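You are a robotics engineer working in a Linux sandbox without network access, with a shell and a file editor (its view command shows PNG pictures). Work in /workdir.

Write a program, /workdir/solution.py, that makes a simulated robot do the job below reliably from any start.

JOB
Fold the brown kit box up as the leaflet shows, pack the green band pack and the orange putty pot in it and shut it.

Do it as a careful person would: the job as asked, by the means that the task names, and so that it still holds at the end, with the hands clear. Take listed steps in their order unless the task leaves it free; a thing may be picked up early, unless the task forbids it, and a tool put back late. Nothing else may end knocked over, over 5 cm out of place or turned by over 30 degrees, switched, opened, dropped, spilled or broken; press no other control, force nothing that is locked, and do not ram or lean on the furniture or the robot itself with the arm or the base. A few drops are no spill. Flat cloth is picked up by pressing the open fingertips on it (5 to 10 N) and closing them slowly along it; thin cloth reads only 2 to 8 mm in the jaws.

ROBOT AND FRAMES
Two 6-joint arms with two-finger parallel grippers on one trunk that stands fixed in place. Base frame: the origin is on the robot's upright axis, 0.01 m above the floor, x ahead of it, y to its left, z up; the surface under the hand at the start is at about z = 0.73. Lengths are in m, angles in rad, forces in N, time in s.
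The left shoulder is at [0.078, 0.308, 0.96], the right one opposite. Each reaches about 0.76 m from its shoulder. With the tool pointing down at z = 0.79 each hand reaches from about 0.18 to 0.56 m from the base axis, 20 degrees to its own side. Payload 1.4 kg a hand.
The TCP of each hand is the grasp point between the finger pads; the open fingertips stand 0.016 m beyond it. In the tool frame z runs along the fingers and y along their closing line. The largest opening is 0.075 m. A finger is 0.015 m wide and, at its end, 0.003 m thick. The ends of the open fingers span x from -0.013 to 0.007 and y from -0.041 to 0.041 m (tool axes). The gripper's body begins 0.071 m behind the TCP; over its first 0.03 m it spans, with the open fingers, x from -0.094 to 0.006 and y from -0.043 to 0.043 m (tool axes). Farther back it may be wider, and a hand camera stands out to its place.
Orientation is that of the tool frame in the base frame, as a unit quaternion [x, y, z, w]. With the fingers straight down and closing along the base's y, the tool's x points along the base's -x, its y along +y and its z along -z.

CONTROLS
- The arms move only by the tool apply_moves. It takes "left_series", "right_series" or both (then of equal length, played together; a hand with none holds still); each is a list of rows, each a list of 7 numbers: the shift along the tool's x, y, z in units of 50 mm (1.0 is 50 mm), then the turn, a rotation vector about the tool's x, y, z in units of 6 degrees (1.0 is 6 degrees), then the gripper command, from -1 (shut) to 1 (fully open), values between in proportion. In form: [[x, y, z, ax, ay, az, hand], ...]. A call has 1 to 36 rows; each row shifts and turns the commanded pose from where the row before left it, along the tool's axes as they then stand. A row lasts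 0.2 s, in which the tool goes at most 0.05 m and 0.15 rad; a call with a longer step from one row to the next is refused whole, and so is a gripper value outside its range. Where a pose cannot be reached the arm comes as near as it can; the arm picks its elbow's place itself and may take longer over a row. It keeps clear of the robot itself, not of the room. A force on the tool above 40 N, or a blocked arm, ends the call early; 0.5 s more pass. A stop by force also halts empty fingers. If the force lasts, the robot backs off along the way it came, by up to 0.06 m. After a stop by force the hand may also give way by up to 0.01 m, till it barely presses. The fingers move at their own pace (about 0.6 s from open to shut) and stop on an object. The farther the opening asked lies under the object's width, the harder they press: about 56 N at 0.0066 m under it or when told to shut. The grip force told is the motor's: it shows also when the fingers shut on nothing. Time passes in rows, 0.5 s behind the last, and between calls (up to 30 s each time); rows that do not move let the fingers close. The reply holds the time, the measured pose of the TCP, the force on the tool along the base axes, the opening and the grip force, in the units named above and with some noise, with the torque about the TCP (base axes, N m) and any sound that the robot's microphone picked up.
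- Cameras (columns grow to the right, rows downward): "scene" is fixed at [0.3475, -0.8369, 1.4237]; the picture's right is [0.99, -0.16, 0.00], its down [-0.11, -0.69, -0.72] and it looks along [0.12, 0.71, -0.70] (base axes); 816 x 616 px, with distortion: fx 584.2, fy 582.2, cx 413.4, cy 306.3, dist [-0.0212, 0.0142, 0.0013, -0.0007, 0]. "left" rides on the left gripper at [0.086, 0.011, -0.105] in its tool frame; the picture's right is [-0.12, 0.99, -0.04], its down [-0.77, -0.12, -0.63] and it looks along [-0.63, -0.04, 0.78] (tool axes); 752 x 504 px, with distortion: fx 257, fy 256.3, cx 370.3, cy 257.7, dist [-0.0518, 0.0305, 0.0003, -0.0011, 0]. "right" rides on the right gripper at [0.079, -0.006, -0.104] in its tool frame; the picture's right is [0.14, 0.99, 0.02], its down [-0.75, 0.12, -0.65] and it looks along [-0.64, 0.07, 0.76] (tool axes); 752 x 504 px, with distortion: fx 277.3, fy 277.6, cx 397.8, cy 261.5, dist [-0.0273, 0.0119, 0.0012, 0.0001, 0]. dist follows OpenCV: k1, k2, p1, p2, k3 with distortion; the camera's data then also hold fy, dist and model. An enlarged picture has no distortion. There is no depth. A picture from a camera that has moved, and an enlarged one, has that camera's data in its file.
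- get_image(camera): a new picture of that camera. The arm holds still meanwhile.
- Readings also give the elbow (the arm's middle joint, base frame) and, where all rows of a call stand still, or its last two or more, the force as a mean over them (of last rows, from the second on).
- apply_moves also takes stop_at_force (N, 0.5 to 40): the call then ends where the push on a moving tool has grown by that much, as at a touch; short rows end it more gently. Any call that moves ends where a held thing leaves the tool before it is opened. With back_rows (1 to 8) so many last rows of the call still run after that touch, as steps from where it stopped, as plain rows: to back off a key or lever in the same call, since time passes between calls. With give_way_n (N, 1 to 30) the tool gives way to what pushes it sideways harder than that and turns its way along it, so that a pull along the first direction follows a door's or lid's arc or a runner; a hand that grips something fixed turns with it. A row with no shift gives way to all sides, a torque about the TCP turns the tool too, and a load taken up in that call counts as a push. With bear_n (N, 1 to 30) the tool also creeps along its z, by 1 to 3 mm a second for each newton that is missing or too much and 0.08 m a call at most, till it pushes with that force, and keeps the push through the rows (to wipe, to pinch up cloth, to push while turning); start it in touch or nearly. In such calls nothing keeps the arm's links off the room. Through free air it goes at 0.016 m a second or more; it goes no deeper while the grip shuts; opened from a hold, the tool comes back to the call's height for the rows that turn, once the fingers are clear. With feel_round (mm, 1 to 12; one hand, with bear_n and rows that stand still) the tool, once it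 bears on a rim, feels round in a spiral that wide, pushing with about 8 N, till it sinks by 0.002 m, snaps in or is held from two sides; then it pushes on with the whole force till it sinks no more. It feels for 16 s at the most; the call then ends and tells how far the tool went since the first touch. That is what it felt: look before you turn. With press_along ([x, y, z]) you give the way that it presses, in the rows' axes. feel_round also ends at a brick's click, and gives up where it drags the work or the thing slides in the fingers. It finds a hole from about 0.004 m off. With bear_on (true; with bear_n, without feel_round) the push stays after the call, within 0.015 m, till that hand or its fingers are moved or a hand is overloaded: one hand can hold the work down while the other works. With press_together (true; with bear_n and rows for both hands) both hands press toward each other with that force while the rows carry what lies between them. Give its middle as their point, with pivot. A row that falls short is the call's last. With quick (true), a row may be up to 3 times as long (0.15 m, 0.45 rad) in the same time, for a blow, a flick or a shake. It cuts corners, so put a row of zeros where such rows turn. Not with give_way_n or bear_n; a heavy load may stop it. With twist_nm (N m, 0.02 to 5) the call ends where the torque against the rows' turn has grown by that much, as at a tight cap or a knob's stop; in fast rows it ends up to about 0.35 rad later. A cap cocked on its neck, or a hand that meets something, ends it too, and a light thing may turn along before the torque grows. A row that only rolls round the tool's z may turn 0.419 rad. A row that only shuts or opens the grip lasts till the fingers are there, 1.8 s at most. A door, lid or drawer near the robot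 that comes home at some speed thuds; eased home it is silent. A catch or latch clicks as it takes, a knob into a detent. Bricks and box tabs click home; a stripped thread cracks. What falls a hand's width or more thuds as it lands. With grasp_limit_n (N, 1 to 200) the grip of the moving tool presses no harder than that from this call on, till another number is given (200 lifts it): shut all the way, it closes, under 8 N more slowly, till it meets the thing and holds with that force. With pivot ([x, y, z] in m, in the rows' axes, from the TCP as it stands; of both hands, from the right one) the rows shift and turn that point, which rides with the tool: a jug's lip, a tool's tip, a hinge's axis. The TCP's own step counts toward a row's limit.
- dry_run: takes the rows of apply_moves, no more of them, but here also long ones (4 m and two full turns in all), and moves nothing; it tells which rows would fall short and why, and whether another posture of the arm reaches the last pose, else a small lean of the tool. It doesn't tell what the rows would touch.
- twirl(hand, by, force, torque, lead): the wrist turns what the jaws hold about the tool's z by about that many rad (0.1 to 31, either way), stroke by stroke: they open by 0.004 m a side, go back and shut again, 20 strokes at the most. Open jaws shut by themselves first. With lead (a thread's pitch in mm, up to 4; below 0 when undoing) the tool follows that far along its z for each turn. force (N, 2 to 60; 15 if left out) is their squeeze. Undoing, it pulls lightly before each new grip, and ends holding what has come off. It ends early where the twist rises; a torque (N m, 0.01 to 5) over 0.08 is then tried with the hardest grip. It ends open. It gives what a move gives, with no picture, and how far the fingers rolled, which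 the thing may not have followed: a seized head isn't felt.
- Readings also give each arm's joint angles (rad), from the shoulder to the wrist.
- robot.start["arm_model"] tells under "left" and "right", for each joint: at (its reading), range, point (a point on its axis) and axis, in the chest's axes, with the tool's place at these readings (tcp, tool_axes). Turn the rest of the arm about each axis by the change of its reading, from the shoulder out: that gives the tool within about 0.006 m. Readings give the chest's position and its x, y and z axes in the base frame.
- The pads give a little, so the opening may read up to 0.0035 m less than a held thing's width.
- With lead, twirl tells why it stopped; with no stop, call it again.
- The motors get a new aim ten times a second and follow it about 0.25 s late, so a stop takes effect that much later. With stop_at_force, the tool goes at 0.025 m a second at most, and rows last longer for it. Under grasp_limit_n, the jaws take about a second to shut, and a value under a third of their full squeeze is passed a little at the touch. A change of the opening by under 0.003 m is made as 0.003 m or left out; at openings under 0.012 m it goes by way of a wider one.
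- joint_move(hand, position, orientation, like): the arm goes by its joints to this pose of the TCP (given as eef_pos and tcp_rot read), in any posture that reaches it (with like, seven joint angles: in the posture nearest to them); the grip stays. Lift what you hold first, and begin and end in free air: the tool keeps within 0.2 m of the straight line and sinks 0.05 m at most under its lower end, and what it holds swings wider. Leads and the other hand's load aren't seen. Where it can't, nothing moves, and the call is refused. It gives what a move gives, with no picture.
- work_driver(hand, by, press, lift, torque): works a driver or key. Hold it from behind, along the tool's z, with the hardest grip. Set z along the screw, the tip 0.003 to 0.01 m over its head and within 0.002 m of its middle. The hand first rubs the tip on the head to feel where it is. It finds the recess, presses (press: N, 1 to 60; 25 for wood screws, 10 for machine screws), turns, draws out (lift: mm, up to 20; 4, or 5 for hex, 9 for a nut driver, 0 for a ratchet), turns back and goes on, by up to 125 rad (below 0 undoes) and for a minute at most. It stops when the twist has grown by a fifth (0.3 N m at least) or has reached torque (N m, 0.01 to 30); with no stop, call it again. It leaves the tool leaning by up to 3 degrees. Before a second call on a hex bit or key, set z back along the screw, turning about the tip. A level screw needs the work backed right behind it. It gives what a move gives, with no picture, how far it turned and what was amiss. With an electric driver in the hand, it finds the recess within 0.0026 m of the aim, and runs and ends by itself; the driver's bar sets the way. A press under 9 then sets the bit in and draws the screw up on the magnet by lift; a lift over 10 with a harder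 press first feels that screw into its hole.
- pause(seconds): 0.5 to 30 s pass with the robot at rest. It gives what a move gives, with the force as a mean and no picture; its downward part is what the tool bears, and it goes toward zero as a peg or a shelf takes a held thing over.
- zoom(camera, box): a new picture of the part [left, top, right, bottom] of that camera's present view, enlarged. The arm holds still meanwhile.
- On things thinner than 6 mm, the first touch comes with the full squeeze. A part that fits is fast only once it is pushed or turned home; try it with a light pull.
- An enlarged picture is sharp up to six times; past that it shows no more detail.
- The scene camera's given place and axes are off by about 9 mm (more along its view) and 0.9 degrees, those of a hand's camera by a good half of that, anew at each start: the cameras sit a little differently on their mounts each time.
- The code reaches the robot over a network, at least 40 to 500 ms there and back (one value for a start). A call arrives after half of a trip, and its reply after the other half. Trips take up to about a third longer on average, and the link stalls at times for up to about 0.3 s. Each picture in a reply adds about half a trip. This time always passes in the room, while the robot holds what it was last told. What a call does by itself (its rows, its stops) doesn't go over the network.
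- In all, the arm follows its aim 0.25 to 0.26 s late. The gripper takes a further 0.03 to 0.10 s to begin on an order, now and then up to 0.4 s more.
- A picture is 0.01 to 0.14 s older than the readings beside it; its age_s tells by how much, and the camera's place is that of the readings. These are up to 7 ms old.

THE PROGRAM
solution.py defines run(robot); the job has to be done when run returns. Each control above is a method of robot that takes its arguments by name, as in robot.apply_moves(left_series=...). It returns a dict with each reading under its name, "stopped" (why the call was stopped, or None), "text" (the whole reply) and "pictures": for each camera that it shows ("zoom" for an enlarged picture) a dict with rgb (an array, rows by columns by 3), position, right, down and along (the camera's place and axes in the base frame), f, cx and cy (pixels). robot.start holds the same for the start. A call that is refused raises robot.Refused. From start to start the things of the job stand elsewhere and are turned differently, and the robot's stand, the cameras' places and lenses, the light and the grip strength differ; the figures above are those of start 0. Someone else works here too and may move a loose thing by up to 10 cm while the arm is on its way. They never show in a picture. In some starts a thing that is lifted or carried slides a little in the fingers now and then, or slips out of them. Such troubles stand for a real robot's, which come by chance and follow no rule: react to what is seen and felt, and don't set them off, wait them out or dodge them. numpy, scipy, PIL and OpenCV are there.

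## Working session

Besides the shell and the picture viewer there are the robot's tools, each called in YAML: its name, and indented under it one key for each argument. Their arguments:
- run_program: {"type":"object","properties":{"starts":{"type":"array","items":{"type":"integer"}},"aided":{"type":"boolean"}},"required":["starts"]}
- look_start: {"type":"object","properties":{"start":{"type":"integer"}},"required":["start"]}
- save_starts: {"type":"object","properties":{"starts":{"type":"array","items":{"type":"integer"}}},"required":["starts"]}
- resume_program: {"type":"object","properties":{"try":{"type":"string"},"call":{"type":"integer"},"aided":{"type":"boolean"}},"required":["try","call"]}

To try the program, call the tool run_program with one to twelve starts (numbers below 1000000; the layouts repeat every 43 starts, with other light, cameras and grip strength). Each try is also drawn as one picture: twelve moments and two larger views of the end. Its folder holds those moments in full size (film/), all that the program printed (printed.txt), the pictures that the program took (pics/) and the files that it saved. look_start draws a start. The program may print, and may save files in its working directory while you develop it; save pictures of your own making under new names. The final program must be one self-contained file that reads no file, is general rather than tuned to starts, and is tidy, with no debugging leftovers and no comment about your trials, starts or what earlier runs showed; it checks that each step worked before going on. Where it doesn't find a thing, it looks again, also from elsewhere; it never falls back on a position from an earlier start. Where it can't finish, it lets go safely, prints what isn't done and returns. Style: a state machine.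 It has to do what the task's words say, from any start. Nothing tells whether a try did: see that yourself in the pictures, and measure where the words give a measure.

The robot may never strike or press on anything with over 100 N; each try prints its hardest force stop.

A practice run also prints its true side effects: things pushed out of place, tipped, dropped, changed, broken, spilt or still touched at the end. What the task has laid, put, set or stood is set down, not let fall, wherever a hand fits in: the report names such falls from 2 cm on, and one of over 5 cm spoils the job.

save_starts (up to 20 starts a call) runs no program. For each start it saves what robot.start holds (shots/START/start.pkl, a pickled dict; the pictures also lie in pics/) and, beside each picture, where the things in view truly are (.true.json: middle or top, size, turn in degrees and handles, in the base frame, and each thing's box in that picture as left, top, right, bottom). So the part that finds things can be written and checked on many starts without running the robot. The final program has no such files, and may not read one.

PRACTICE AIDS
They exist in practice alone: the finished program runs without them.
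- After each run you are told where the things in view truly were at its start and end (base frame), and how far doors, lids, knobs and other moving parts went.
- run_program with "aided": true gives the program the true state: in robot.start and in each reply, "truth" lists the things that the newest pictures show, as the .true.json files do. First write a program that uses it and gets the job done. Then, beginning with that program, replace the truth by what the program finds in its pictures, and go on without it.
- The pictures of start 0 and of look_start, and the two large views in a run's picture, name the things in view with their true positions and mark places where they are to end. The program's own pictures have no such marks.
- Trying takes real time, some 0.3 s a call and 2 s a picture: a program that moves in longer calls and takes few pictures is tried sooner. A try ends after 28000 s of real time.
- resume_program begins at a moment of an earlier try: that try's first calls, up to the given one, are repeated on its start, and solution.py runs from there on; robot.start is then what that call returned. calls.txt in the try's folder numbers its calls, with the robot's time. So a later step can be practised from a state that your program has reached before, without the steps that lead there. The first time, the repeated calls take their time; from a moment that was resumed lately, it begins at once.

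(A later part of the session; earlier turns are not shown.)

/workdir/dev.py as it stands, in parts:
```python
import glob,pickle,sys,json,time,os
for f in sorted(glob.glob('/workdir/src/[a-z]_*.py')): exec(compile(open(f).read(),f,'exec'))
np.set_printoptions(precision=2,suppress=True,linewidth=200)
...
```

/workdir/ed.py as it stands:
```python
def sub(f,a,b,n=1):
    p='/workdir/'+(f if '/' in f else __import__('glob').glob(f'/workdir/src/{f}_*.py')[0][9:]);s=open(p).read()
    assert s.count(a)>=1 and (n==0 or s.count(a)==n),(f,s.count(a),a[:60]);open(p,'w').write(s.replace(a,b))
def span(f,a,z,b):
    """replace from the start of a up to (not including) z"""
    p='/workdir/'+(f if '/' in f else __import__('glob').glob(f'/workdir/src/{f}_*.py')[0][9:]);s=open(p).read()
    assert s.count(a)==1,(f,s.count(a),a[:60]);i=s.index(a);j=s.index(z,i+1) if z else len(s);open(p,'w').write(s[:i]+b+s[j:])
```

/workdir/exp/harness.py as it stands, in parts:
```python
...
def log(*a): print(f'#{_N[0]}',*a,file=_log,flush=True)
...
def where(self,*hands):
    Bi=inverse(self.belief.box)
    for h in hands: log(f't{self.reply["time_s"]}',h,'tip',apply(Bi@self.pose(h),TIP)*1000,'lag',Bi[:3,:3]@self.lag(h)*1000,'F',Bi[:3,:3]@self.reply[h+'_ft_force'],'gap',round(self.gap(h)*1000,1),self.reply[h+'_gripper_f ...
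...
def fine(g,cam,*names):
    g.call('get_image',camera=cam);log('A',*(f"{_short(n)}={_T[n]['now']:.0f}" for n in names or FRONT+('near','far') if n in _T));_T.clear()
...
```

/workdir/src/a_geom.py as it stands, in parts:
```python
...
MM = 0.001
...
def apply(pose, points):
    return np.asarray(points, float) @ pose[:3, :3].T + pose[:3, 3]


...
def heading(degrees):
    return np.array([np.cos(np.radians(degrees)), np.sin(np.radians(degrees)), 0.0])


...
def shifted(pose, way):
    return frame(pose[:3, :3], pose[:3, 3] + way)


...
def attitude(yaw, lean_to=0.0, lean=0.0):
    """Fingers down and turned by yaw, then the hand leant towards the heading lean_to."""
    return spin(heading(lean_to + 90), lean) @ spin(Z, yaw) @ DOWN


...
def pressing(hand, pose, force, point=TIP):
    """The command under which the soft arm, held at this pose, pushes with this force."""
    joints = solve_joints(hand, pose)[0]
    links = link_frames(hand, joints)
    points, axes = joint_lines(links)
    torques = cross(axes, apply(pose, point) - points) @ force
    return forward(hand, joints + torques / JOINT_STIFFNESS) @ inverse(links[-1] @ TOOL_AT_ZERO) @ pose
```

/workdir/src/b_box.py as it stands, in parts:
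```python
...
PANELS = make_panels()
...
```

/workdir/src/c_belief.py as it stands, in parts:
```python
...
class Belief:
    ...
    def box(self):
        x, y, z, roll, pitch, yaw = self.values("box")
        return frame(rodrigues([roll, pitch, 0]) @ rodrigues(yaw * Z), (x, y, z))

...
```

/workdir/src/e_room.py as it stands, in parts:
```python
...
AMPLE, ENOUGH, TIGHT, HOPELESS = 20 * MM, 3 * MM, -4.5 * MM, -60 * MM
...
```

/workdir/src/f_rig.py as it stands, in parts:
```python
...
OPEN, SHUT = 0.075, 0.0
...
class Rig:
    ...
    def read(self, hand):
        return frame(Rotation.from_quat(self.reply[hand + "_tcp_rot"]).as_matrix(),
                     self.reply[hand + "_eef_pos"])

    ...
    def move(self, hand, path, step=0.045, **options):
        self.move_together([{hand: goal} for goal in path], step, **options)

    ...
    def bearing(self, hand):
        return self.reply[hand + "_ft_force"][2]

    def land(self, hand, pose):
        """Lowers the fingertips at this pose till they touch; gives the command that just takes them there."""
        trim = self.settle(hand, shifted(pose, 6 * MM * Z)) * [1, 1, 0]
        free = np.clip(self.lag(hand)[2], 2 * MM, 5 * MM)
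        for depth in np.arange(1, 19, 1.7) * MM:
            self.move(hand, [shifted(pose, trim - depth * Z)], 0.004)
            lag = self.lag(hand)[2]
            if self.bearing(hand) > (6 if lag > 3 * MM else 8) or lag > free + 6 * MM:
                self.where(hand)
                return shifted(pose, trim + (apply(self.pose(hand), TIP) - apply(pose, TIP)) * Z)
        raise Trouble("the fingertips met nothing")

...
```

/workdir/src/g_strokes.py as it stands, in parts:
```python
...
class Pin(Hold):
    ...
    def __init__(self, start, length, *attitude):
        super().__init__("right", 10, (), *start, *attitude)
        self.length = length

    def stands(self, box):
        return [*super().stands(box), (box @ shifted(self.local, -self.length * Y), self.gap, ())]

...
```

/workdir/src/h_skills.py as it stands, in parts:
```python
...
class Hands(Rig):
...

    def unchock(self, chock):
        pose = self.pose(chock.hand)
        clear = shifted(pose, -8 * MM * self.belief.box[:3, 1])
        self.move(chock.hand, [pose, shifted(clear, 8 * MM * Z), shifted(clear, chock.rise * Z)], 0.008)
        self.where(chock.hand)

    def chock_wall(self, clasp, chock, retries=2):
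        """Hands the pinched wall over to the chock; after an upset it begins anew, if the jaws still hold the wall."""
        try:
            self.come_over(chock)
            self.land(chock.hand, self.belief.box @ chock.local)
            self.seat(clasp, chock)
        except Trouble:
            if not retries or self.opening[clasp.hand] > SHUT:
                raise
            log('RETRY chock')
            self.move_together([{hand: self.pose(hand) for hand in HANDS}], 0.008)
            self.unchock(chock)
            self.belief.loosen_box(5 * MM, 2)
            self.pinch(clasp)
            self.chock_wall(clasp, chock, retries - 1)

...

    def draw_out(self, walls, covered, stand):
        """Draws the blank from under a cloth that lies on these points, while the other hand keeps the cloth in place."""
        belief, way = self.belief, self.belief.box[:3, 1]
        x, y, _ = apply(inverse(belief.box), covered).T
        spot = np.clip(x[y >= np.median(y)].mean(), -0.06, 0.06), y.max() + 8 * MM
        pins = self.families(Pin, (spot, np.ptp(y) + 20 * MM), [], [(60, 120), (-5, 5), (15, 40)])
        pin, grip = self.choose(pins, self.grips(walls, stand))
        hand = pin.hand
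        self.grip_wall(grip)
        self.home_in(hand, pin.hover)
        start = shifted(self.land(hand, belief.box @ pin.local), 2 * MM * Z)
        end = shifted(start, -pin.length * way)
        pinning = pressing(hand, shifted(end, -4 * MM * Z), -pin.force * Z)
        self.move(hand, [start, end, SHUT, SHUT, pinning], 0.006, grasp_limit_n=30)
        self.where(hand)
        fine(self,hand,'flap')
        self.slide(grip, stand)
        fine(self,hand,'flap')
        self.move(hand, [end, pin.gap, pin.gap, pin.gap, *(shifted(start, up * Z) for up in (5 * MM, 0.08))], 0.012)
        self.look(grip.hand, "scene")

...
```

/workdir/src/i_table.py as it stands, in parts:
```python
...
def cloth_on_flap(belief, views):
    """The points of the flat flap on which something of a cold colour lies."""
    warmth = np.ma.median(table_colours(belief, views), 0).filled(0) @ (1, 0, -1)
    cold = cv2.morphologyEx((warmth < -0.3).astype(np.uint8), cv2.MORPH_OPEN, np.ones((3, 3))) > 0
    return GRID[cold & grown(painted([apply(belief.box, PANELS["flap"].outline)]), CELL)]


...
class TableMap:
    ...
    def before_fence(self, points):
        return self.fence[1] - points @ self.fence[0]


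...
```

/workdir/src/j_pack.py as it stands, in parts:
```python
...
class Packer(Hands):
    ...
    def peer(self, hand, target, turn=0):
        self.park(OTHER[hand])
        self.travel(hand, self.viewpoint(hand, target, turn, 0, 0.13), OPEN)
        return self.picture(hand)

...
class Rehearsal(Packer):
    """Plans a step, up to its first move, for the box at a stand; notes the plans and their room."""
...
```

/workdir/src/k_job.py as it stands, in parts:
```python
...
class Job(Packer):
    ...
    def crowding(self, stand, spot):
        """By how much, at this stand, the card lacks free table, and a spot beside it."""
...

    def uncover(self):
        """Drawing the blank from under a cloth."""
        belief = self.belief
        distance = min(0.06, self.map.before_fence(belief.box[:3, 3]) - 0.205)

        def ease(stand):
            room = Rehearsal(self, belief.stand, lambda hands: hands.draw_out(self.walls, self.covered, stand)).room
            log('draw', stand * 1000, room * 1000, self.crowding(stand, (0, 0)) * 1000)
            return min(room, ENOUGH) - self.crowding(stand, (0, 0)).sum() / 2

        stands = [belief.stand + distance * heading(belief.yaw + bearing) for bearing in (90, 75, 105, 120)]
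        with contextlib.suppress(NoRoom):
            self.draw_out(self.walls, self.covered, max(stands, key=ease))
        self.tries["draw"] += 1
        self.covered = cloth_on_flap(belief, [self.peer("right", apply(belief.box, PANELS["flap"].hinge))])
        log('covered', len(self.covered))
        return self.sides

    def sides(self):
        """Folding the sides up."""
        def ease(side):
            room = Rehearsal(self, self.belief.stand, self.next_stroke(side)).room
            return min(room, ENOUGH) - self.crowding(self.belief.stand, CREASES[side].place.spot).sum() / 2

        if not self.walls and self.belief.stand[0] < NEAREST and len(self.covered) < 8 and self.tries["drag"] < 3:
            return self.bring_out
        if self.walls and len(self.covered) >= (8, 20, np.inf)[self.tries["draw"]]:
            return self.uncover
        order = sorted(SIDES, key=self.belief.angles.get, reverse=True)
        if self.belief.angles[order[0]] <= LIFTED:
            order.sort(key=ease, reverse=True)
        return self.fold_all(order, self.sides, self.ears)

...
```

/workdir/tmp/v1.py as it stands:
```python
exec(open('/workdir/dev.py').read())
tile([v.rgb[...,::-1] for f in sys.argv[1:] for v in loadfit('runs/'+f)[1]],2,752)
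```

```bash
cd /workdir && rm -f tmp/m.png; python3 tmp/v1.py 095_start93/fit095.pkl 095_start93/fit122.pkl 095_start93/fit113.pkl 095_start93/fit203.pkl; grep -n "def cloth_on_flap" -A28 src/*.py | cut -c1-190
```

```text
src/i_table.py:83:def cloth_on_flap(belief, views):
src/i_table.py-84-    """The points of the flat flap on which something of a cold colour lies."""
src/i_table.py-85-    warmth = np.ma.median(table_colours(belief, views), 0).filled(0) @ (1, 0, -1)
src/i_table.py-86-    cold = cv2.morphologyEx((warmth < -0.3).astype(np.uint8), cv2.MORPH_OPEN, np.ones((3, 3))) > 0
src/i_table.py-87-    return GRID[cold & grown(painted([apply(belief.box, PANELS["flap"].outline)]), CELL)]
src/i_table.py-88-
src/i_table.py-89-
src/i_table.py-90-def prism(points, low, high):
src/i_table.py-91-    return np.vstack([np.asarray(points) * [1, 1, 0] + level * Z for level in (low, high)])
src/i_table.py-92-
src/i_table.py-93-
src/i_table.py-94-class TableMap:
src/i_table.py-95-    """What surrounds the flat blank: the table's near edge, the instruments on its left, and loose things."""
src/i_table.py-96-
src/i_table.py-97-    def __init__(self, belief, views):
src/i_table.py-98-        colours = table_colours(belief, views)
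src/i_table.py-99-        colour = np.ma.median(colours, 0).data
src/i_table.py-100-        warmth = colour[..., 0] - colour[..., 2]
src/i_table.py-101-        self.centre = belief.box[:3, 3]
src/i_table.py-102-        blank = painted(apply(belief.box, outline) for outline in outlines({}))
src/i_table.py-103-        seen = ~colours.mask.all((0, 3))
src/i_table.py-104-        self.known = seen & ~grown(blank, 6 * MM)
src/i_table.py-105-        self.dark = (colour.mean(2) < -0.4) & (warmth > -0.4) & (GRID[..., 0] > SHADOW)
src/i_table.py-106-        self.fence = self.border(90, 14)
src/i_table.py-107-        self.brink = self.border(bearing_of(self.fence[0]) + 90, 4)
src/i_table.py-108-        within = (self.support(GRID) > 0.02) & (self.before_fence(GRID) > 8 * MM) & (GRID[..., 0] > SHADOW)
src/i_table.py-109-        within &= np.linalg.norm((GRID - self.centre)[..., :2], axis=-1) < 0.53
src/i_table.py-110-        things = (np.abs(warmth - 0.07) > 0.14) | (colours.mean(3).max(0).filled(0) < -0.5)
src/i_table.py-111-        things = (np.where(self.known, things, warmth < -0.2) & seen & within).astype(np.uint8)
```

View /workdir/tmp/m.png

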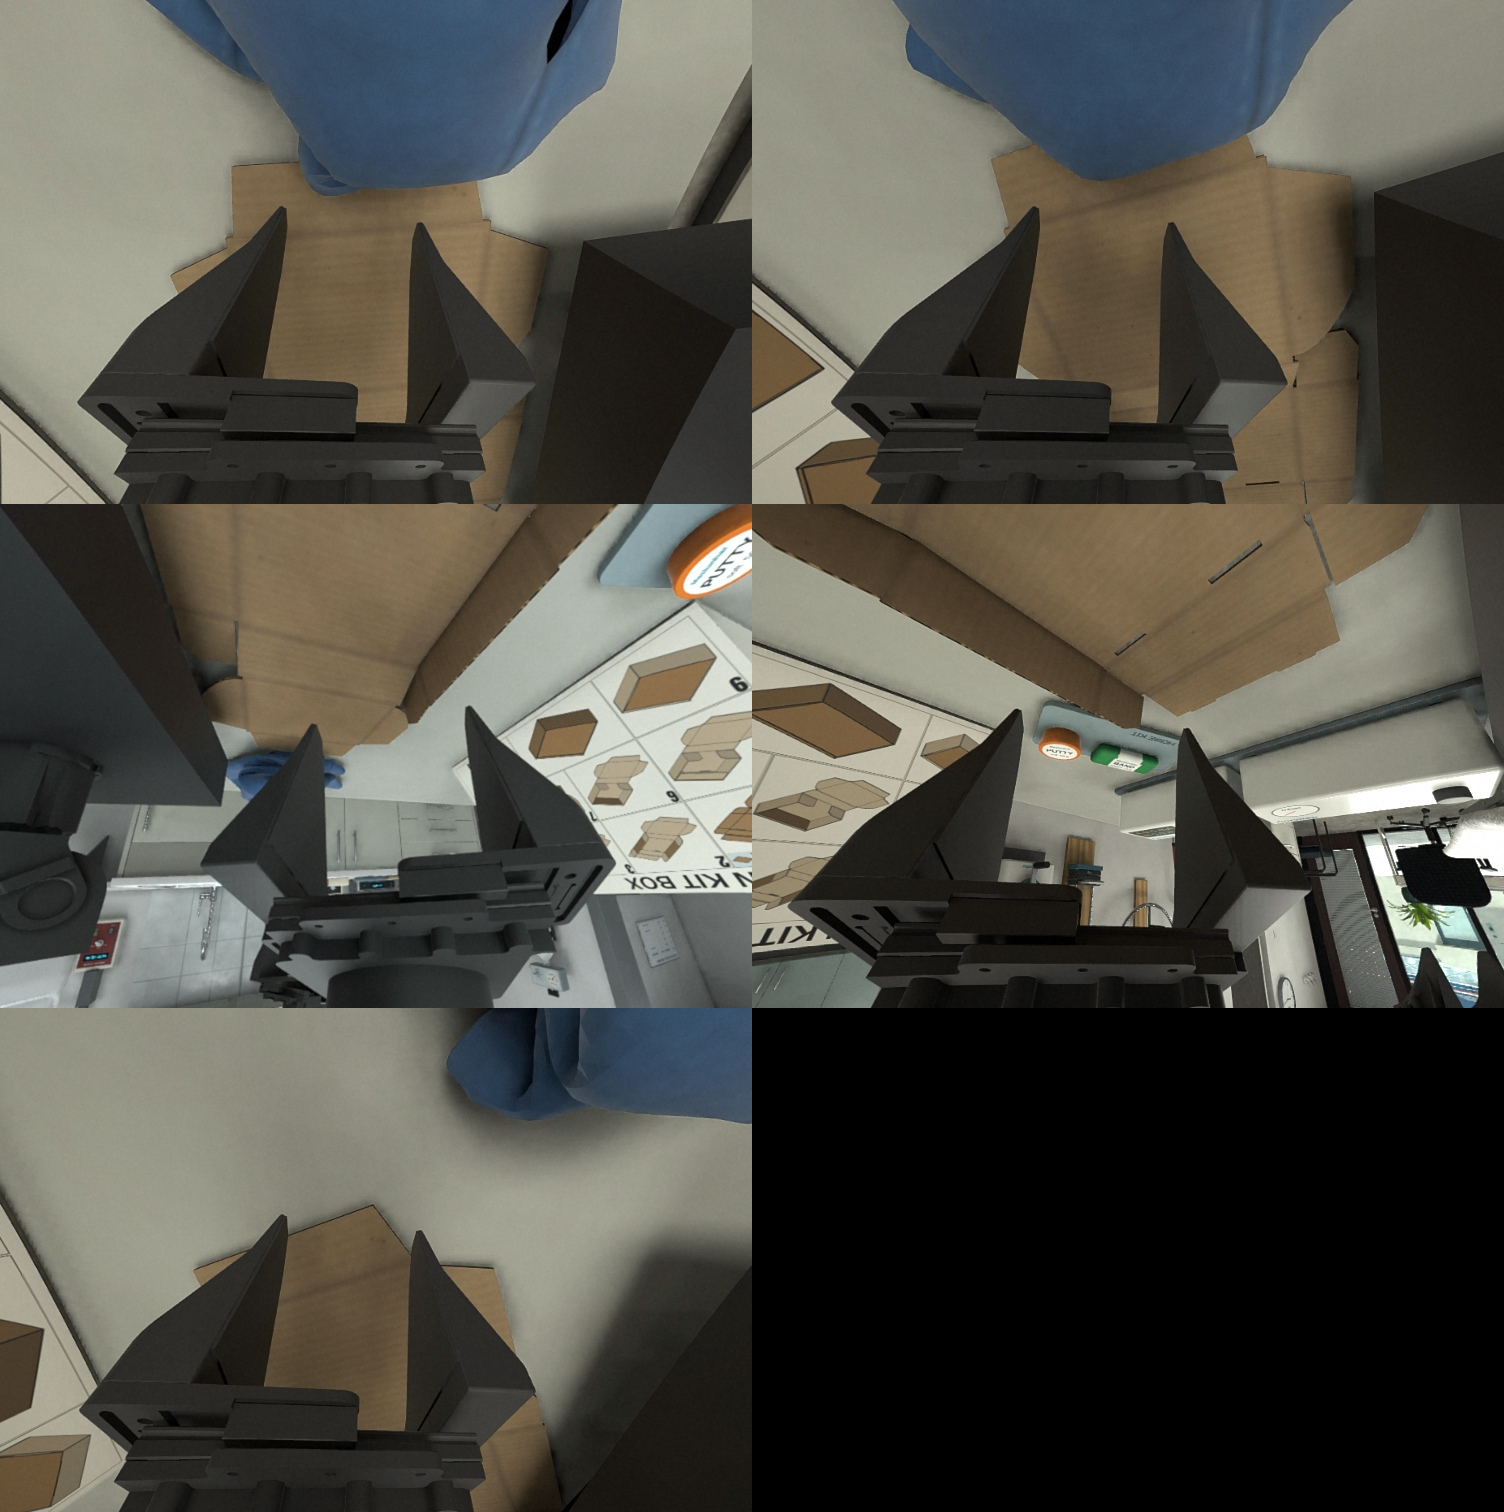

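```bash
cd /workdir && grep -n " fit " runs/095_start87/log.txt | grep -E "back=|lid=" | head -8 | cut -c1-160; awk -F'[# ]' '$2>=83 && $2<=112' runs/095_start87/log.txt | grep -v " draw \| item \|Peer" | cut -c1-180; for d in runs/09[345]_start*; do grep " fit " $d/log.txt | grep -E "lid=-?0/-?[0-9]+" | head -1 | cut -c1-130 | sed "s|^|$d |"; done; grep -h "TEXT stopped" runs/094_start52/log.txt | cut -c1-150
```

```text
67:#92 fit ls 0.63 [ 379. -152.] -1 d [ 1.  6. -2.] 1 tilt3 lid=-0/-9 far=94/85
73:#97 fit r 0.75 [ 378. -154.] -1 d [ 0.  4. -2.] 1 tilt3 lid=-0/-9 far=94/85
77:#102 fit rs 0.73 [ 407. -111.] 7 d [ 0.  5. -1.] 0 tilt2 lid=-0/-8 far=94/86
79:#106 fit l 0.63 [ 407. -113.] 7 d [-0.  3. -1.] 0 tilt2 lid=-0/-8 far=94/86
83:#116 fit r 0.69 [ 404. -112.] 7 d [-3.  4.  4.] 0  back=-0/5 far=94/86
88:#132 fit r 0.76 [ 405. -112.] 8 d [-4.  2.  3.] 0  back=-0/5 near=13/15 far=91/85
92:#134 fit r 0.76 [ 405. -113.] 8 d [-4.  1.  2.] 0  back=-0/5 far=91/85
110:#157 fit r 0.74 [ 402. -115.] 8 d [-7. -1.  1.] 0  lid=-0/-4 near=88/82
#83 t164.2 right tip [  18.5 -307.4    5.4] lag [-2.2  0.4  3.7] F [-2.4  4.  14.2] gap 60.0 0.1 tilt [-1.3 15. ]
#84 t171.0 right tip [  15.3 -348.1    2.2] lag [  2.9 -13.9  13.5] F [-3.   4.6 22.9] gap 7.8 26.6 tilt [-0.3 13.3]
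#85 A flap=1
#86 t174.0 left tip [87.6 91.5 35.4] lag [  0.7 -26.    7.6] F [  4.9 -14.9  -2.6] gap 2.7 32.6 tilt [-0.5 38.4]
#86 t174.0 right tip [  15.9 -344.2    1.2] lag [  3.5 -10.   12.4] F [-1.3  6.  23.7] gap 7.8 26.3 tilt [-0.3 12.4]
#88 A flap=0
#92 fit ls 0.63 [ 379. -152.] -1 d [ 1.  6. -2.] 1 tilt3 lid=-0/-9 far=94/85
#95 covered 0
#95 CK sides t203
#95 stand [ 405. -114.    8.] 11.2 0
#95 roomiest 15.4 1 Grip right far at-0 f-1 p0 g0
#97 fit r 0.75 [ 378. -154.] -1 d [ 0.  4. -2.] 1 tilt3 lid=-0/-9 far=94/85
#98 t215.1 right tip [90.6  1.9 27.6] lag [-0.9  1.7  1.5] F [1.8 0.  1.6] gap 2.3 30.4 tilt [-0. -1.]
#99 t217.9 left tip [-122.1  623.3  232.9] lag [ 3.4  0.3 -0.9] F [2.2 2.8 1.3] gap 39.5 0.0 tilt [-9.6 -8.2]
#99 t217.9 right tip [117.   56.7  30.2] lag [0.9 1.8 2.2] F [-6.7 -4.6  1.2] gap 2.3 30.5 tilt [-0.7 -1.2]
#102 fit rs 0.73 [ 407. -111.] 7 d [ 0.  5. -1.] 0 tilt2 lid=-0/-8 far=94/86
#102 planned Prise right near at-19 f-1 p-19 g75 Hold left [-27.  22.] lean [ 0. 23.] x [-1.   0.2]
#106 fit l 0.63 [ 407. -113.] 7 d [-0.  3. -1.] 0 tilt2 lid=-0/-8 far=94/86
runs/095_start87 #92 fit ls 0.63 [ 379. -152.] -1 d [ 1.  6. -2.] 1 tilt3 lid=-0/-9 far=94/85
runs/095_start93 #113 fit lr 0.73 [ 285. -163.] -3 d [-6.  8. -2.] 2  back=-0/20 lid=-0/-26 flap=0/10 far=89/82 fbe=-4/-8
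#386 TEXT stopped in row 5 (left hand): the held thing left the tool; the commanded pose is now the measured one ['stopped in row 5 (left hand): the h
#404 TEXT stopped in row 3 (right hand): the force on the tool passed its limit at 40 N (the readings are from after the stop); the commanded pose is 
```

```bash
cd /workdir && cp -r src old/src095 && cat > tmp/f26.py <<'E'
from ed import *
span('h','    def unchock(self, chock):','    def chock_wall','''    def unchock(self, chock):
        """Shuts the parted fingers before it lifts them, as they would grip the box across its corner."""
        pose = self.pose(chock.hand)
        clear = shifted(pose, -8 * MM * self.belief.box[:3, 1])
        self.move(chock.hand, [pose, SHUT, shifted(clear, 8 * MM * Z), shifted(clear, chock.rise * Z)], 0.008)
        self.where(chock.hand)

''')
sub('h','''    def draw_out(self''','''    def skim(self, hand, pose, way):
        """Takes the fingertips along just above the card; they rise where they rub, or they would dig in."""
        steps = int(np.linalg.norm(way) / (5 * MM)) + 1
        self.move(hand, [pose], 0.006)
        for _ in range(steps):
            pose = shifted(pose, way / steps + np.interp(self.bearing(hand), (4, 20), (0, 4 * MM)) * Z)
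            self.move(hand, [pose], 0.006)
            self.where(hand)
        return pose

    def draw_out(self''')
sub('h','np.ptp(y) + 20 * MM), [], [(60, 120), (-5, 5), (15, 40)]','np.ptp(y) + 22 * MM), [], [(60, 120), (-5, 5), (18, 40)]')
span('h','        start = shifted(self.land(hand, belief.box @ pin.local)','        self.where(hand)\n        fine(self,hand,\'flap\')\n        self.slide','''        start = shifted(self.land(hand, belief.box @ pin.local), 2 * MM * Z)
        end = self.skim(hand, start, -pin.length * way)
        pinning = pressing(hand, shifted(start, -pin.length * way - 4 * MM * Z), -pin.force * Z)
        self.move(hand, [SHUT, SHUT, pinning], 0.006, grasp_limit_n=30)
''')
sub('g','''        self.length = length

    def stands(self, box):
        return [*super().stands(box), (box @ shifted(self.local, -self.length''','''        self.length, self.cost = length, (attitude[2] - 29) ** 2 / 12 * MM

    def stands(self, box):
        return [*super().stands(box), (box @ shifted(self.local, -self.length''')
span('k','    def uncover(self):','    def sides(self):','''    def uncover(self):
        """Drawing the blank from under a cloth."""
        belief = self.belief
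        covered, self.covered = self.covered, []
        distance = min(0.06, self.map.before_fence(belief.box[:3, 3]) - 0.205)

        def ease(stand):
            room = Rehearsal(self, belief.stand, lambda hands: hands.draw_out(self.walls, covered, stand)).room
            log('draw', stand * 1000, room * 1000, self.crowding(stand, (0, 0)) * 1000)
            return min(room, ENOUGH) - self.crowding(stand, (0, 0)).sum() / 2

        if len(covered):
            self.tries["draw"] += 1
            stands = [belief.stand + distance * heading(belief.yaw + bearing) for bearing in (90, 75, 105, 120)]
            with contextlib.suppress(NoRoom):
                self.draw_out(self.walls, covered, max(stands, key=ease))
        self.covered = cloth_on_flap(belief, [self.peer("right", apply(belief.box, PANELS["flap"].hinge))])
        log('covered', len(self.covered))
        return self.sides

''')
E
PYTHONPATH=. python3 tmp/f26.py && grep -n -E "\b(log|log_team|ang|fine|report|report_item|checkpoint)\(|self\.where|\.last\b|\.debug|__repr__|\.text\b|print\(" src/*.py | grep -v -E "^\S+\s+(log|ang|fine|self\.where)\(" | cut -c1-170; head -30 src/a_geom.py; cat mk; awk 'length>120' src/*.py | wc -l; python3 -c "import pyflakes" ; python3 -c "import pycodestyle"
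```

```text
src/c_belief.py:183:        grey = np.log(self.smooth.mean(2) + 10)
src/d_fit.py:118:    cooler = np.log(within[..., 0] / within[..., 2] * beyond[..., 2] / beyond[..., 0])
src/d_fit.py:170:            view.debug = sketch, miss, top, met
src/e_room.py:74:        self.last = distances(extents(parts, self.directions), pieces) - needs
src/e_room.py:75:        return np.r_[margins, parts[4:, :, 2].min() - self.box[2, 3] - 6 * MM, self.last.min(0)]
src/e_room.py:219:    log_team(teams)
src/f_rig.py:234:        report(self.belief, views, folds, best.share, best.belief)
src/g_strokes.py:37:    def __repr__(self):
src/g_strokes.py:56:    def __repr__(self):
src/g_strokes.py:92:    def __repr__(self):
src/g_strokes.py:111:        self.text = f"{type(self).__name__} {hand} {base} at{along*1000:.0f} f{flip:.0f} p{pitch:.0f}"
src/g_strokes.py:113:    def __repr__(self):
src/g_strokes.py:114:        return self.text + f" g{(getattr(self,'gap',0) or 0)*1000:.0f}"
src/g_strokes.py:207:        self.text += f' s{sway:.1f}'
src/g_strokes.py:250:        self.text += f" t{turn:.0f} l{lean:.0f}"
src/g_strokes.py:394:        self.text += f" l{lean:.0f}"
src/i_table.py:37:        colour = np.log(sample(view.smooth, pixels))
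src/i_table.py:187:        colour = np.log(view.smooth)
src/j_pack.py:41:        self.text = f"Take {hand} {item.name[:5]} e{end:.0f} s{(aside[:2]*1000).round()} t{turn:.0f} l{lean:.0f} r{roll:.0f} a{along*1000:.0f} g{self.gap
src/j_pack.py:43:    def __repr__(self):
src/j_pack.py:44:        return self.text
src/j_pack.py:64:        self.text = f"Nudge {hand} v{veer:.0f} t{turn:.0f} l{lean:.0f}"
src/j_pack.py:66:    def __repr__(self):
src/j_pack.py:67:        return self.text
src/j_pack.py:110:        self.text = f"Put {hand} {x*1000:.0f},{y*1000:.0f} y{about+turn:.0f} l{lean:.0f} r{roll:.0f} {self.spare*1000}"
src/j_pack.py:112:    def __repr__(self):
src/j_pack.py:113:        return self.text
src/j_pack.py:140:        report_item(item, pose, share)
src/k_job.py:66:                    checkpoint(self, state)
src/k_job.py:72:            print("Not done: %s, and all that follows it (%s)." % (state.__doc__.lower().rstrip("."), defeat))
import collections
import contextlib
import copy
import functools
import itertools
import math
import re

import cv2
import numpy as np
from scipy.optimize import least_squares
from scipy.spatial.transform import Rotation

# ----------------------------------------------------------------------------
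# Geometry
# ----------------------------------------------------------------------------

MM = 0.001
X, Y, Z = np.eye(3)
IDENTITY = np.eye(4)


def frame(rot=None, pos=(0, 0, 0)):
    out = IDENTITY.copy()
    if rot is not None:
        out[:3, :3] = rot
    out[:3, 3] = pos
    return out


#!/bin/bash
cd /workdir; cat src/[a-z]_*.py exp/harness.py $1 > solution.py; echo "CK='$2'" >> solution.py; python3 -m py_compile solution.py
34Traceback (most recent call last):
  File "<string>", line 1, in <module>
    import pyflakes
ModuleNotFoundError: No module named 'pyflakes'
Traceback (most recent call last):
  File "<string>", line 1, in <module>
    import pycodestyle
ModuleNotFoundError: No module named 'pycodestyle'
```

```bash
cd /workdir && cat > strip.py <<'E'
import ast,glob,re,sys,collections
s=''.join(open(f).read() for f in sorted(glob.glob('/workdir/src/[a-z]_*.py')))
s=s.replace('self.last = distances','spare = distances').replace('self.last.min(0)','spare.min(0)')
L=s.split('\n');kill=set()
for n in ast.walk(ast.parse(s)):
    bad=False
    if isinstance(n,ast.Expr) and isinstance(n.value,ast.Call): bad=ast.unparse(n.value.func) in('log','log_team','ang','fine','report','report_item','checkpoint','self.where')
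    if isinstance(n,ast.Assign): bad=ast.unparse(n.targets[0]) in('view.debug','self.text')
    if isinstance(n,ast.AugAssign): bad=ast.unparse(n.target)=='self.text'
    if isinstance(n,ast.FunctionDef) and n.name=='__repr__': bad=True;kill.add(n.lineno-2)
    if bad: kill|=set(range(n.lineno-1,n.end_lineno))
s='\n'.join(l for i,l in enumerate(L) if i not in kill)
T=ast.parse(s)
open(sys.argv[1],'w').write(s)
# unused names
uses=collections.Counter()
for n in ast.walk(T):
    if isinstance(n,ast.Name) and isinstance(n.ctx,ast.Load): uses[n.id]+=1
    if isinstance(n,ast.Attribute) and isinstance(n.ctx,ast.Load): uses[n.attr]+=1
import builtins
defd=set(dir(builtins))
for n in ast.walk(T):
    name=n.name if isinstance(n,(ast.FunctionDef,ast.ClassDef,ast.ExceptHandler)) else n.id if isinstance(n,ast.Name) and isinstance(n.ctx,ast.Store) else n.attr if isinstance(n,ast.Attribute) and isinstance(n.ctx,ast.Store) else (n.asname or n.name) if isinstance(n,ast.alias) else n.arg if isinstance(n,ast.arg) else None
    if name:
        if not isinstance(n,ast.Attribute): defd.add(name)
        if not uses[name] and not name.startswith('_'): print('unused',name,getattr(n,'lineno',0))
for n in ast.walk(T):
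    if isinstance(n,ast.Name) and n.id not in defd: print('undefined',n.id,n.lineno)
    if isinstance(n,ast.FunctionDef):
        ld={m.id for m in ast.walk(n) if isinstance(m,ast.Name) and isinstance(m.ctx,ast.Load)}
        st={m.id for m in ast.walk(n) if isinstance(m,ast.Name) and isinstance(m.ctx,ast.Store)}|{a.arg for a in n.args.args}
        if st-ld-{'_','self'}: print('unused local',n.name,st-ld-{'_','self'})
print(len(s.split('\n')),'lines;',sum(len(l)>120 for l in s.split('\n')),'long')
E
python3 strip.py tmp/final.py; sed -n 30,155p src/a_geom.py; sed -n 140,250p src/c_belief.py
```

```text
unused local stands {'box'}
unused local stands {'box'}
unused local stands {'box'}
unused local stands {'box'}
3115 lines; 30 long

def rodrigues(vec):
    return cv2.Rodrigues(np.asarray(vec, float))[0]


def rotvec(rot):
    return Rotation.from_matrix(rot).as_rotvec()


def spin(axis, degrees):
    return rodrigues(np.asarray(axis, float) * np.radians(degrees))


def cross(a, b):
    return a[..., [1, 2, 0]] * b[..., [2, 0, 1]] - a[..., [2, 0, 1]] * b[..., [1, 2, 0]]


def pivot(point, axis):
    """The constant, cosine and sine terms of a turn about an axis through a point."""
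    full, quarter, half = (frame(rot, point - rot @ point) for rot in (spin(axis, a) for a in (0, 90, 180)))
    return np.stack([full + half, full - half, 2 * quarter - full - half], -1) / 2


def turned(terms, radians):
    return terms @ (1.0, math.cos(radians), math.sin(radians))


def inverse(pose):
    return frame(pose[:3, :3].T, -pose[:3, :3].T @ pose[:3, 3])


def apply(pose, points):
    return np.asarray(points, float) @ pose[:3, :3].T + pose[:3, 3]


def unit(vec):
    return vec / (np.linalg.norm(vec, axis=-1, keepdims=True) + 1e-12)


def heading(degrees):
    return np.array([np.cos(np.radians(degrees)), np.sin(np.radians(degrees)), 0.0])


def bearing_of(way):
    return np.degrees(np.arctan2(way[1], way[0]))


def shifted(pose, way):
    return frame(pose[:3, :3], pose[:3, 3] + way)


def blend(a, b, share):
    rot = a[:3, :3] @ rodrigues(rotvec(a[:3, :3].T @ b[:3, :3]) * share)
    return frame(rot, a[:3, 3] + (b[:3, 3] - a[:3, 3]) * share)


# ----------------------------------------------------------------------------
# The arms
# ----------------------------------------------------------------------------

HANDS = ("left", "right")
DOWN = np.diag([-1.0, 1.0, -1.0])
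TIP = np.array([0.001, 0.0, 0.016])
SHOULDER = {"left": np.array([0.06, 0.3, 0.96]), "right": np.array([0.06, -0.3, 0.96])}
JOINT_POINTS = np.array([[0, 0, 0], [0.02, 0, 0], [0.02, 0, 0.264], [0.265, 0, 0.324],
                         [0.339, 0, 0.324], [0.339, 0, 0.324]])
JOINT_AXES = np.array([Z, Y, Y, Y, Z, X])
JOINT_PIVOTS = [pivot(*joint) for joint in zip(JOINT_POINTS, JOINT_AXES)]
JOINT_LOW = np.array([-2.58, -1.536, -1.0, -1.536, -1.536, -2.059])
JOINT_HIGH = np.array([2.58, 2.059, 1.483, 1.536, 1.536, 2.059])
JOINT_USUAL = np.array([0, 0.5, 0.2, 0.7, 0, 0])
TOOL_AT_ZERO = frame(np.array([-Z, Y, X]).T, (0.5053, 0, 0.28))
WRIST = np.array([-0.044, 0, -0.1663])


def attitude(yaw, lean_to=0.0, lean=0.0):
    """Fingers down and turned by yaw, then the hand leant towards the heading lean_to."""
    return spin(heading(lean_to + 90), lean) @ spin(Z, yaw) @ DOWN


def tip_pose(point, rot, tip=TIP):
    return frame(rot, np.asarray(point, float) - rot @ tip)


def lowest_tip(rot, y=0.0):
    """The point across a fingertip's flat end that meets the table first."""
    return np.array([0.0015 - 0.0055 * np.clip(rot[2, 0] * 20, -1, 1), y, TIP[2]])


def link_frames(hand, joints):
    out, pose = [], frame(None, SHOULDER[hand])
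    for terms, angle in zip(JOINT_PIVOTS, joints):
        pose = pose @ turned(terms, angle)
        out.append(pose)
    return np.array(out)


def joint_lines(links):
    """A point on each joint's axis, and its direction."""
    points, axes = (np.einsum("nij,nj->ni", links[:, :3, :3], v) for v in (JOINT_POINTS, JOINT_AXES))
    return points + links[:, :3, 3], axes


def forward(hand, joints):
    return link_frames(hand, joints)[-1] @ TOOL_AT_ZERO


def solve_joints(hand, pose):
    """The joint angles for a tool pose, and by how much the arm could stretch further."""
    wrist = apply(pose, WRIST) - SHOULDER[hand]
    yaw = np.arctan2(wrist[1], wrist[0])
    rot = rodrigues(-yaw * Z) @ pose[:3, :3] @ TOOL_AT_ZERO[:3, :3].T
    pitch = np.arctan2(-rot[2, 0], rot[0, 0])
    swing = np.arcsin(np.clip(rot[1, 0], -1, 1))
    roll = np.arctan2(-rot[1, 2], rot[1, 1])
    out = np.hypot(*wrist[:2]) - 0.02 - 0.074 * np.cos(pitch)
    up = wrist[2] + 0.074 * np.sin(pitch)
    upper, fore, span = 0.264, np.hypot(0.245, 0.06), np.hypot(out, up)
    cosine = (span ** 2 - upper ** 2 - fore ** 2) / (2 * upper * fore)
    bend = np.arccos(np.clip(cosine, -1, 1))
    shoulder = np.arctan2(out, up) - np.arctan2(fore * np.sin(bend), upper + fore * np.cos(bend))
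    elbow = bend - np.arctan2(0.245, 0.06)
    joints = np.array([yaw, shoulder, elbow, pitch - shoulder - elbow, swing, roll])
    return joints, upper + fore - 0.004 - span


        else:
            read = view.read @ inverse(self.mount[view.name])
            pose = self.true_pose(view.name, read) @ self.mount[view.name]
            slopes = self.tool_slopes(view.name, read)
        pose = pose @ twist(self.values(view.name))
        slopes[:, self.part[view.name]] = twist_columns(pose[:3, :3], pose[:3, 3])
        return pose, slopes

    def measure(self, slopes, misses, noise):
        slopes = np.atleast_2d(slopes)
        spread = slopes @ self.cov @ slopes.T + np.eye(len(slopes)) * noise ** 2
        gain = self.cov @ slopes.T @ np.linalg.inv(spread)
        self.mean = self.mean + gain @ np.atleast_1d(misses)
        self.cov = self.cov - gain @ spread @ gain.T


# ----------------------------------------------------------------------------
# Pictures
# ----------------------------------------------------------------------------

def nearest_rotation(axes):
    left, _, right = np.linalg.svd(np.array(axes, float).T)
    return left @ right


class View:
    """A picture with its camera's data."""

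    def __init__(self, name, picture):
        self.name = name
        self.rgb = np.asarray(picture["rgb"])
        self.size = np.array(self.rgb.shape[1::-1])
        self.read = frame(nearest_rotation([picture[k] for k in ("right", "down", "along")]),
                          picture["position"])
        self.focal = np.array([picture["f"], picture.get("fy", picture["f"])])
        self.centre = np.array([picture["cx"], picture["cy"]])
        self.dist = np.array(picture.get("dist", np.zeros(5)), float)
        self.smooth = cv2.GaussianBlur(self.rgb.astype(np.float32), (0, 0), 0.8) + 8
        self.hidden = np.zeros(self.rgb.shape[:2], np.uint8)

    def contrast(self):
        """The steepness of the brightness, beyond what grain and soft shading give round about."""
        grey = np.log(self.smooth.mean(2) + 10)
        steep = np.hypot(*np.gradient(grey))
        usual = cv2.medianBlur(np.minimum(steep * 2000, 255).astype(np.uint8), 21) / np.float32(2000)
        return cv2.GaussianBlur(steep, (0, 0), 0.7) / (2 * usual + 0.012)

    def pixels(self, points):
        """Pixels of points given in the camera's frame."""
        xy = np.clip(points[..., :2] / np.maximum(points[..., 2:], 1e-3), -50, 50)
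        x, y = xy[..., 0], xy[..., 1]
        r2 = np.minimum(x * x + y * y, 4.0)
        k1, k2, p1, p2, k3 = self.dist
        gain = 1 + r2 * (k1 + r2 * (k2 + r2 * k3))
        bent = np.stack([x * gain + 2 * p1 * x * y + p2 * (r2 + 2 * x * x),
                         y * gain + p1 * (r2 + 2 * y * y) + 2 * p2 * x * y], -1)
        return bent * self.focal + self.centre

    def inside(self, pixels, border=3):
        return ((pixels > border) & (pixels < self.size - 1 - border)).all(-1)

    def hide(self, parts):
        """Marks the pixels covered by convex parts, given in the camera's frame."""
        for part in parts:
            shares = np.linspace(0, 1, 5)[:, None, None, None]
            points = (part[:, None] * shares + part[None] * (1 - shares)).reshape(-1, 3)
            points = points[points[:, 2] > 0.02]
            if len(points) > 3:
                hull = cv2.convexHull(self.pixels(points).astype(np.int32))
                cv2.fillConvexPoly(self.hidden, hull, 1)
        self.hidden = cv2.dilate(self.hidden, np.ones((9, 9), np.uint8))


def sample(image, pixels):
    flat = np.clip(pixels.reshape(-1, pixels.shape[-2], 2), -9, 9999).astype(np.float32)
    values = cv2.remap(image, flat, None, cv2.INTER_LINEAR, borderMode=cv2.BORDER_REPLICATE)
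    return values.reshape(pixels.shape[:-1] + image.shape[2:])


def find_wedge(grey, at, outline):
    """By how many pixels a dark wedge lies beside this outline, whose point is at this pixel."""
    steps, reach = np.arange(-48, 48.1, 0.25), 10
    shape = np.zeros((8 * reach + 1,) * 2, np.float32)
    cv2.fillConvexPoly(shape, cv2.convexHull(np.round((outline - at + reach) * 64).astype(np.int32)), 1, shift=4)
    rim = cv2.GaussianBlur(shape, (0, 0), 8, borderType=cv2.BORDER_REPLICATE) - shape
    scores = cv2.matchTemplate(sample(grey, at + np.dstack(np.meshgrid(steps, steps))), rim, cv2.TM_CCOEFF)
    return steps[list(cv2.minMaxLoc(scores)[3])] + reach


def find_fingertips(belief, hand, views):
    """Corrects a hand camera's mount by where it sees its own open fingertips."""
    greys = [view.smooth[..., :2].mean(2) for view in views]
    grey = np.mean([np.minimum(each / np.percentile(each, 70), 0.9) for each in greys], 0).astype(np.float32)
    finger = np.vstack([block((-7, 5.9), (37.7, 40.3), (15.1,)), block((-19.5, 5.9), (38.1, 43.1), (0,))]) * MM
    fingers = np.array([finger, finger * (1, -1, 1)])
    corners = fingers[:, 2:4].mean(1)

    def project(points, change=np.zeros(6)):
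        mount = belief.mount[hand] @ twist(belief.values(hand) + change)
        return views[0].pixels(apply(inverse(mount), points))

    found = [at + find_wedge(grey, at, project(finger)) for at, finger in zip(project(corners), fingers)]
    prior = belief.mean.copy(), belief.cov.copy()
    for _ in range(3):
        slopes = np.zeros((4, len(belief.mean)))
        slopes[:, belief.part[hand]] = np.array(
            [(project(corners, d * 1e-5) - project(corners)).ravel() * 1e5 for d in np.eye(6)]).T
        misses = (found - project(corners)).ravel() + slopes @ (belief.mean - prior[0])
        belief.mean, belief.cov = prior
        belief.measure(slopes, misses, 0.5)
```

```bash
cd /workdir && cat exp/job.py; cat FK; ./mk exp/job.py && ./FK 1 7 2>&1 | cut -c1-300 | tail
```

```text
VERB=0
#!/bin/bash
(timeout 570 python3 fake.py $@ 2>&1 | tail -50 | sed -E 's/(shifts[0-9]+) .*/\1/' | cut -c1-200); for s in $@; do grep -E "planned|stand" tmp/fake$s/log.txt | sed -E 's/ +/ /g' | awk '/stand/{n++; r=$(NF-1); if(r>b||n==1)b=r} /planned/{if(n&&(b<3||n>1))printf "%s-%s-%s:%d(%d) ",$3,substr($4,1,1),$5,b,n; n=0} END{print ""}'; done
1 cpu67 t1067 n446 short0 shifts6
7 cpu146 t1193 n474 short0 shifts8

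Tuck-l-far:6(3) Tuck-l-near:-1(9) Prise-r-near:8(2) Poke-r-lid:2(1) Take-r-orang:2(1) 
```

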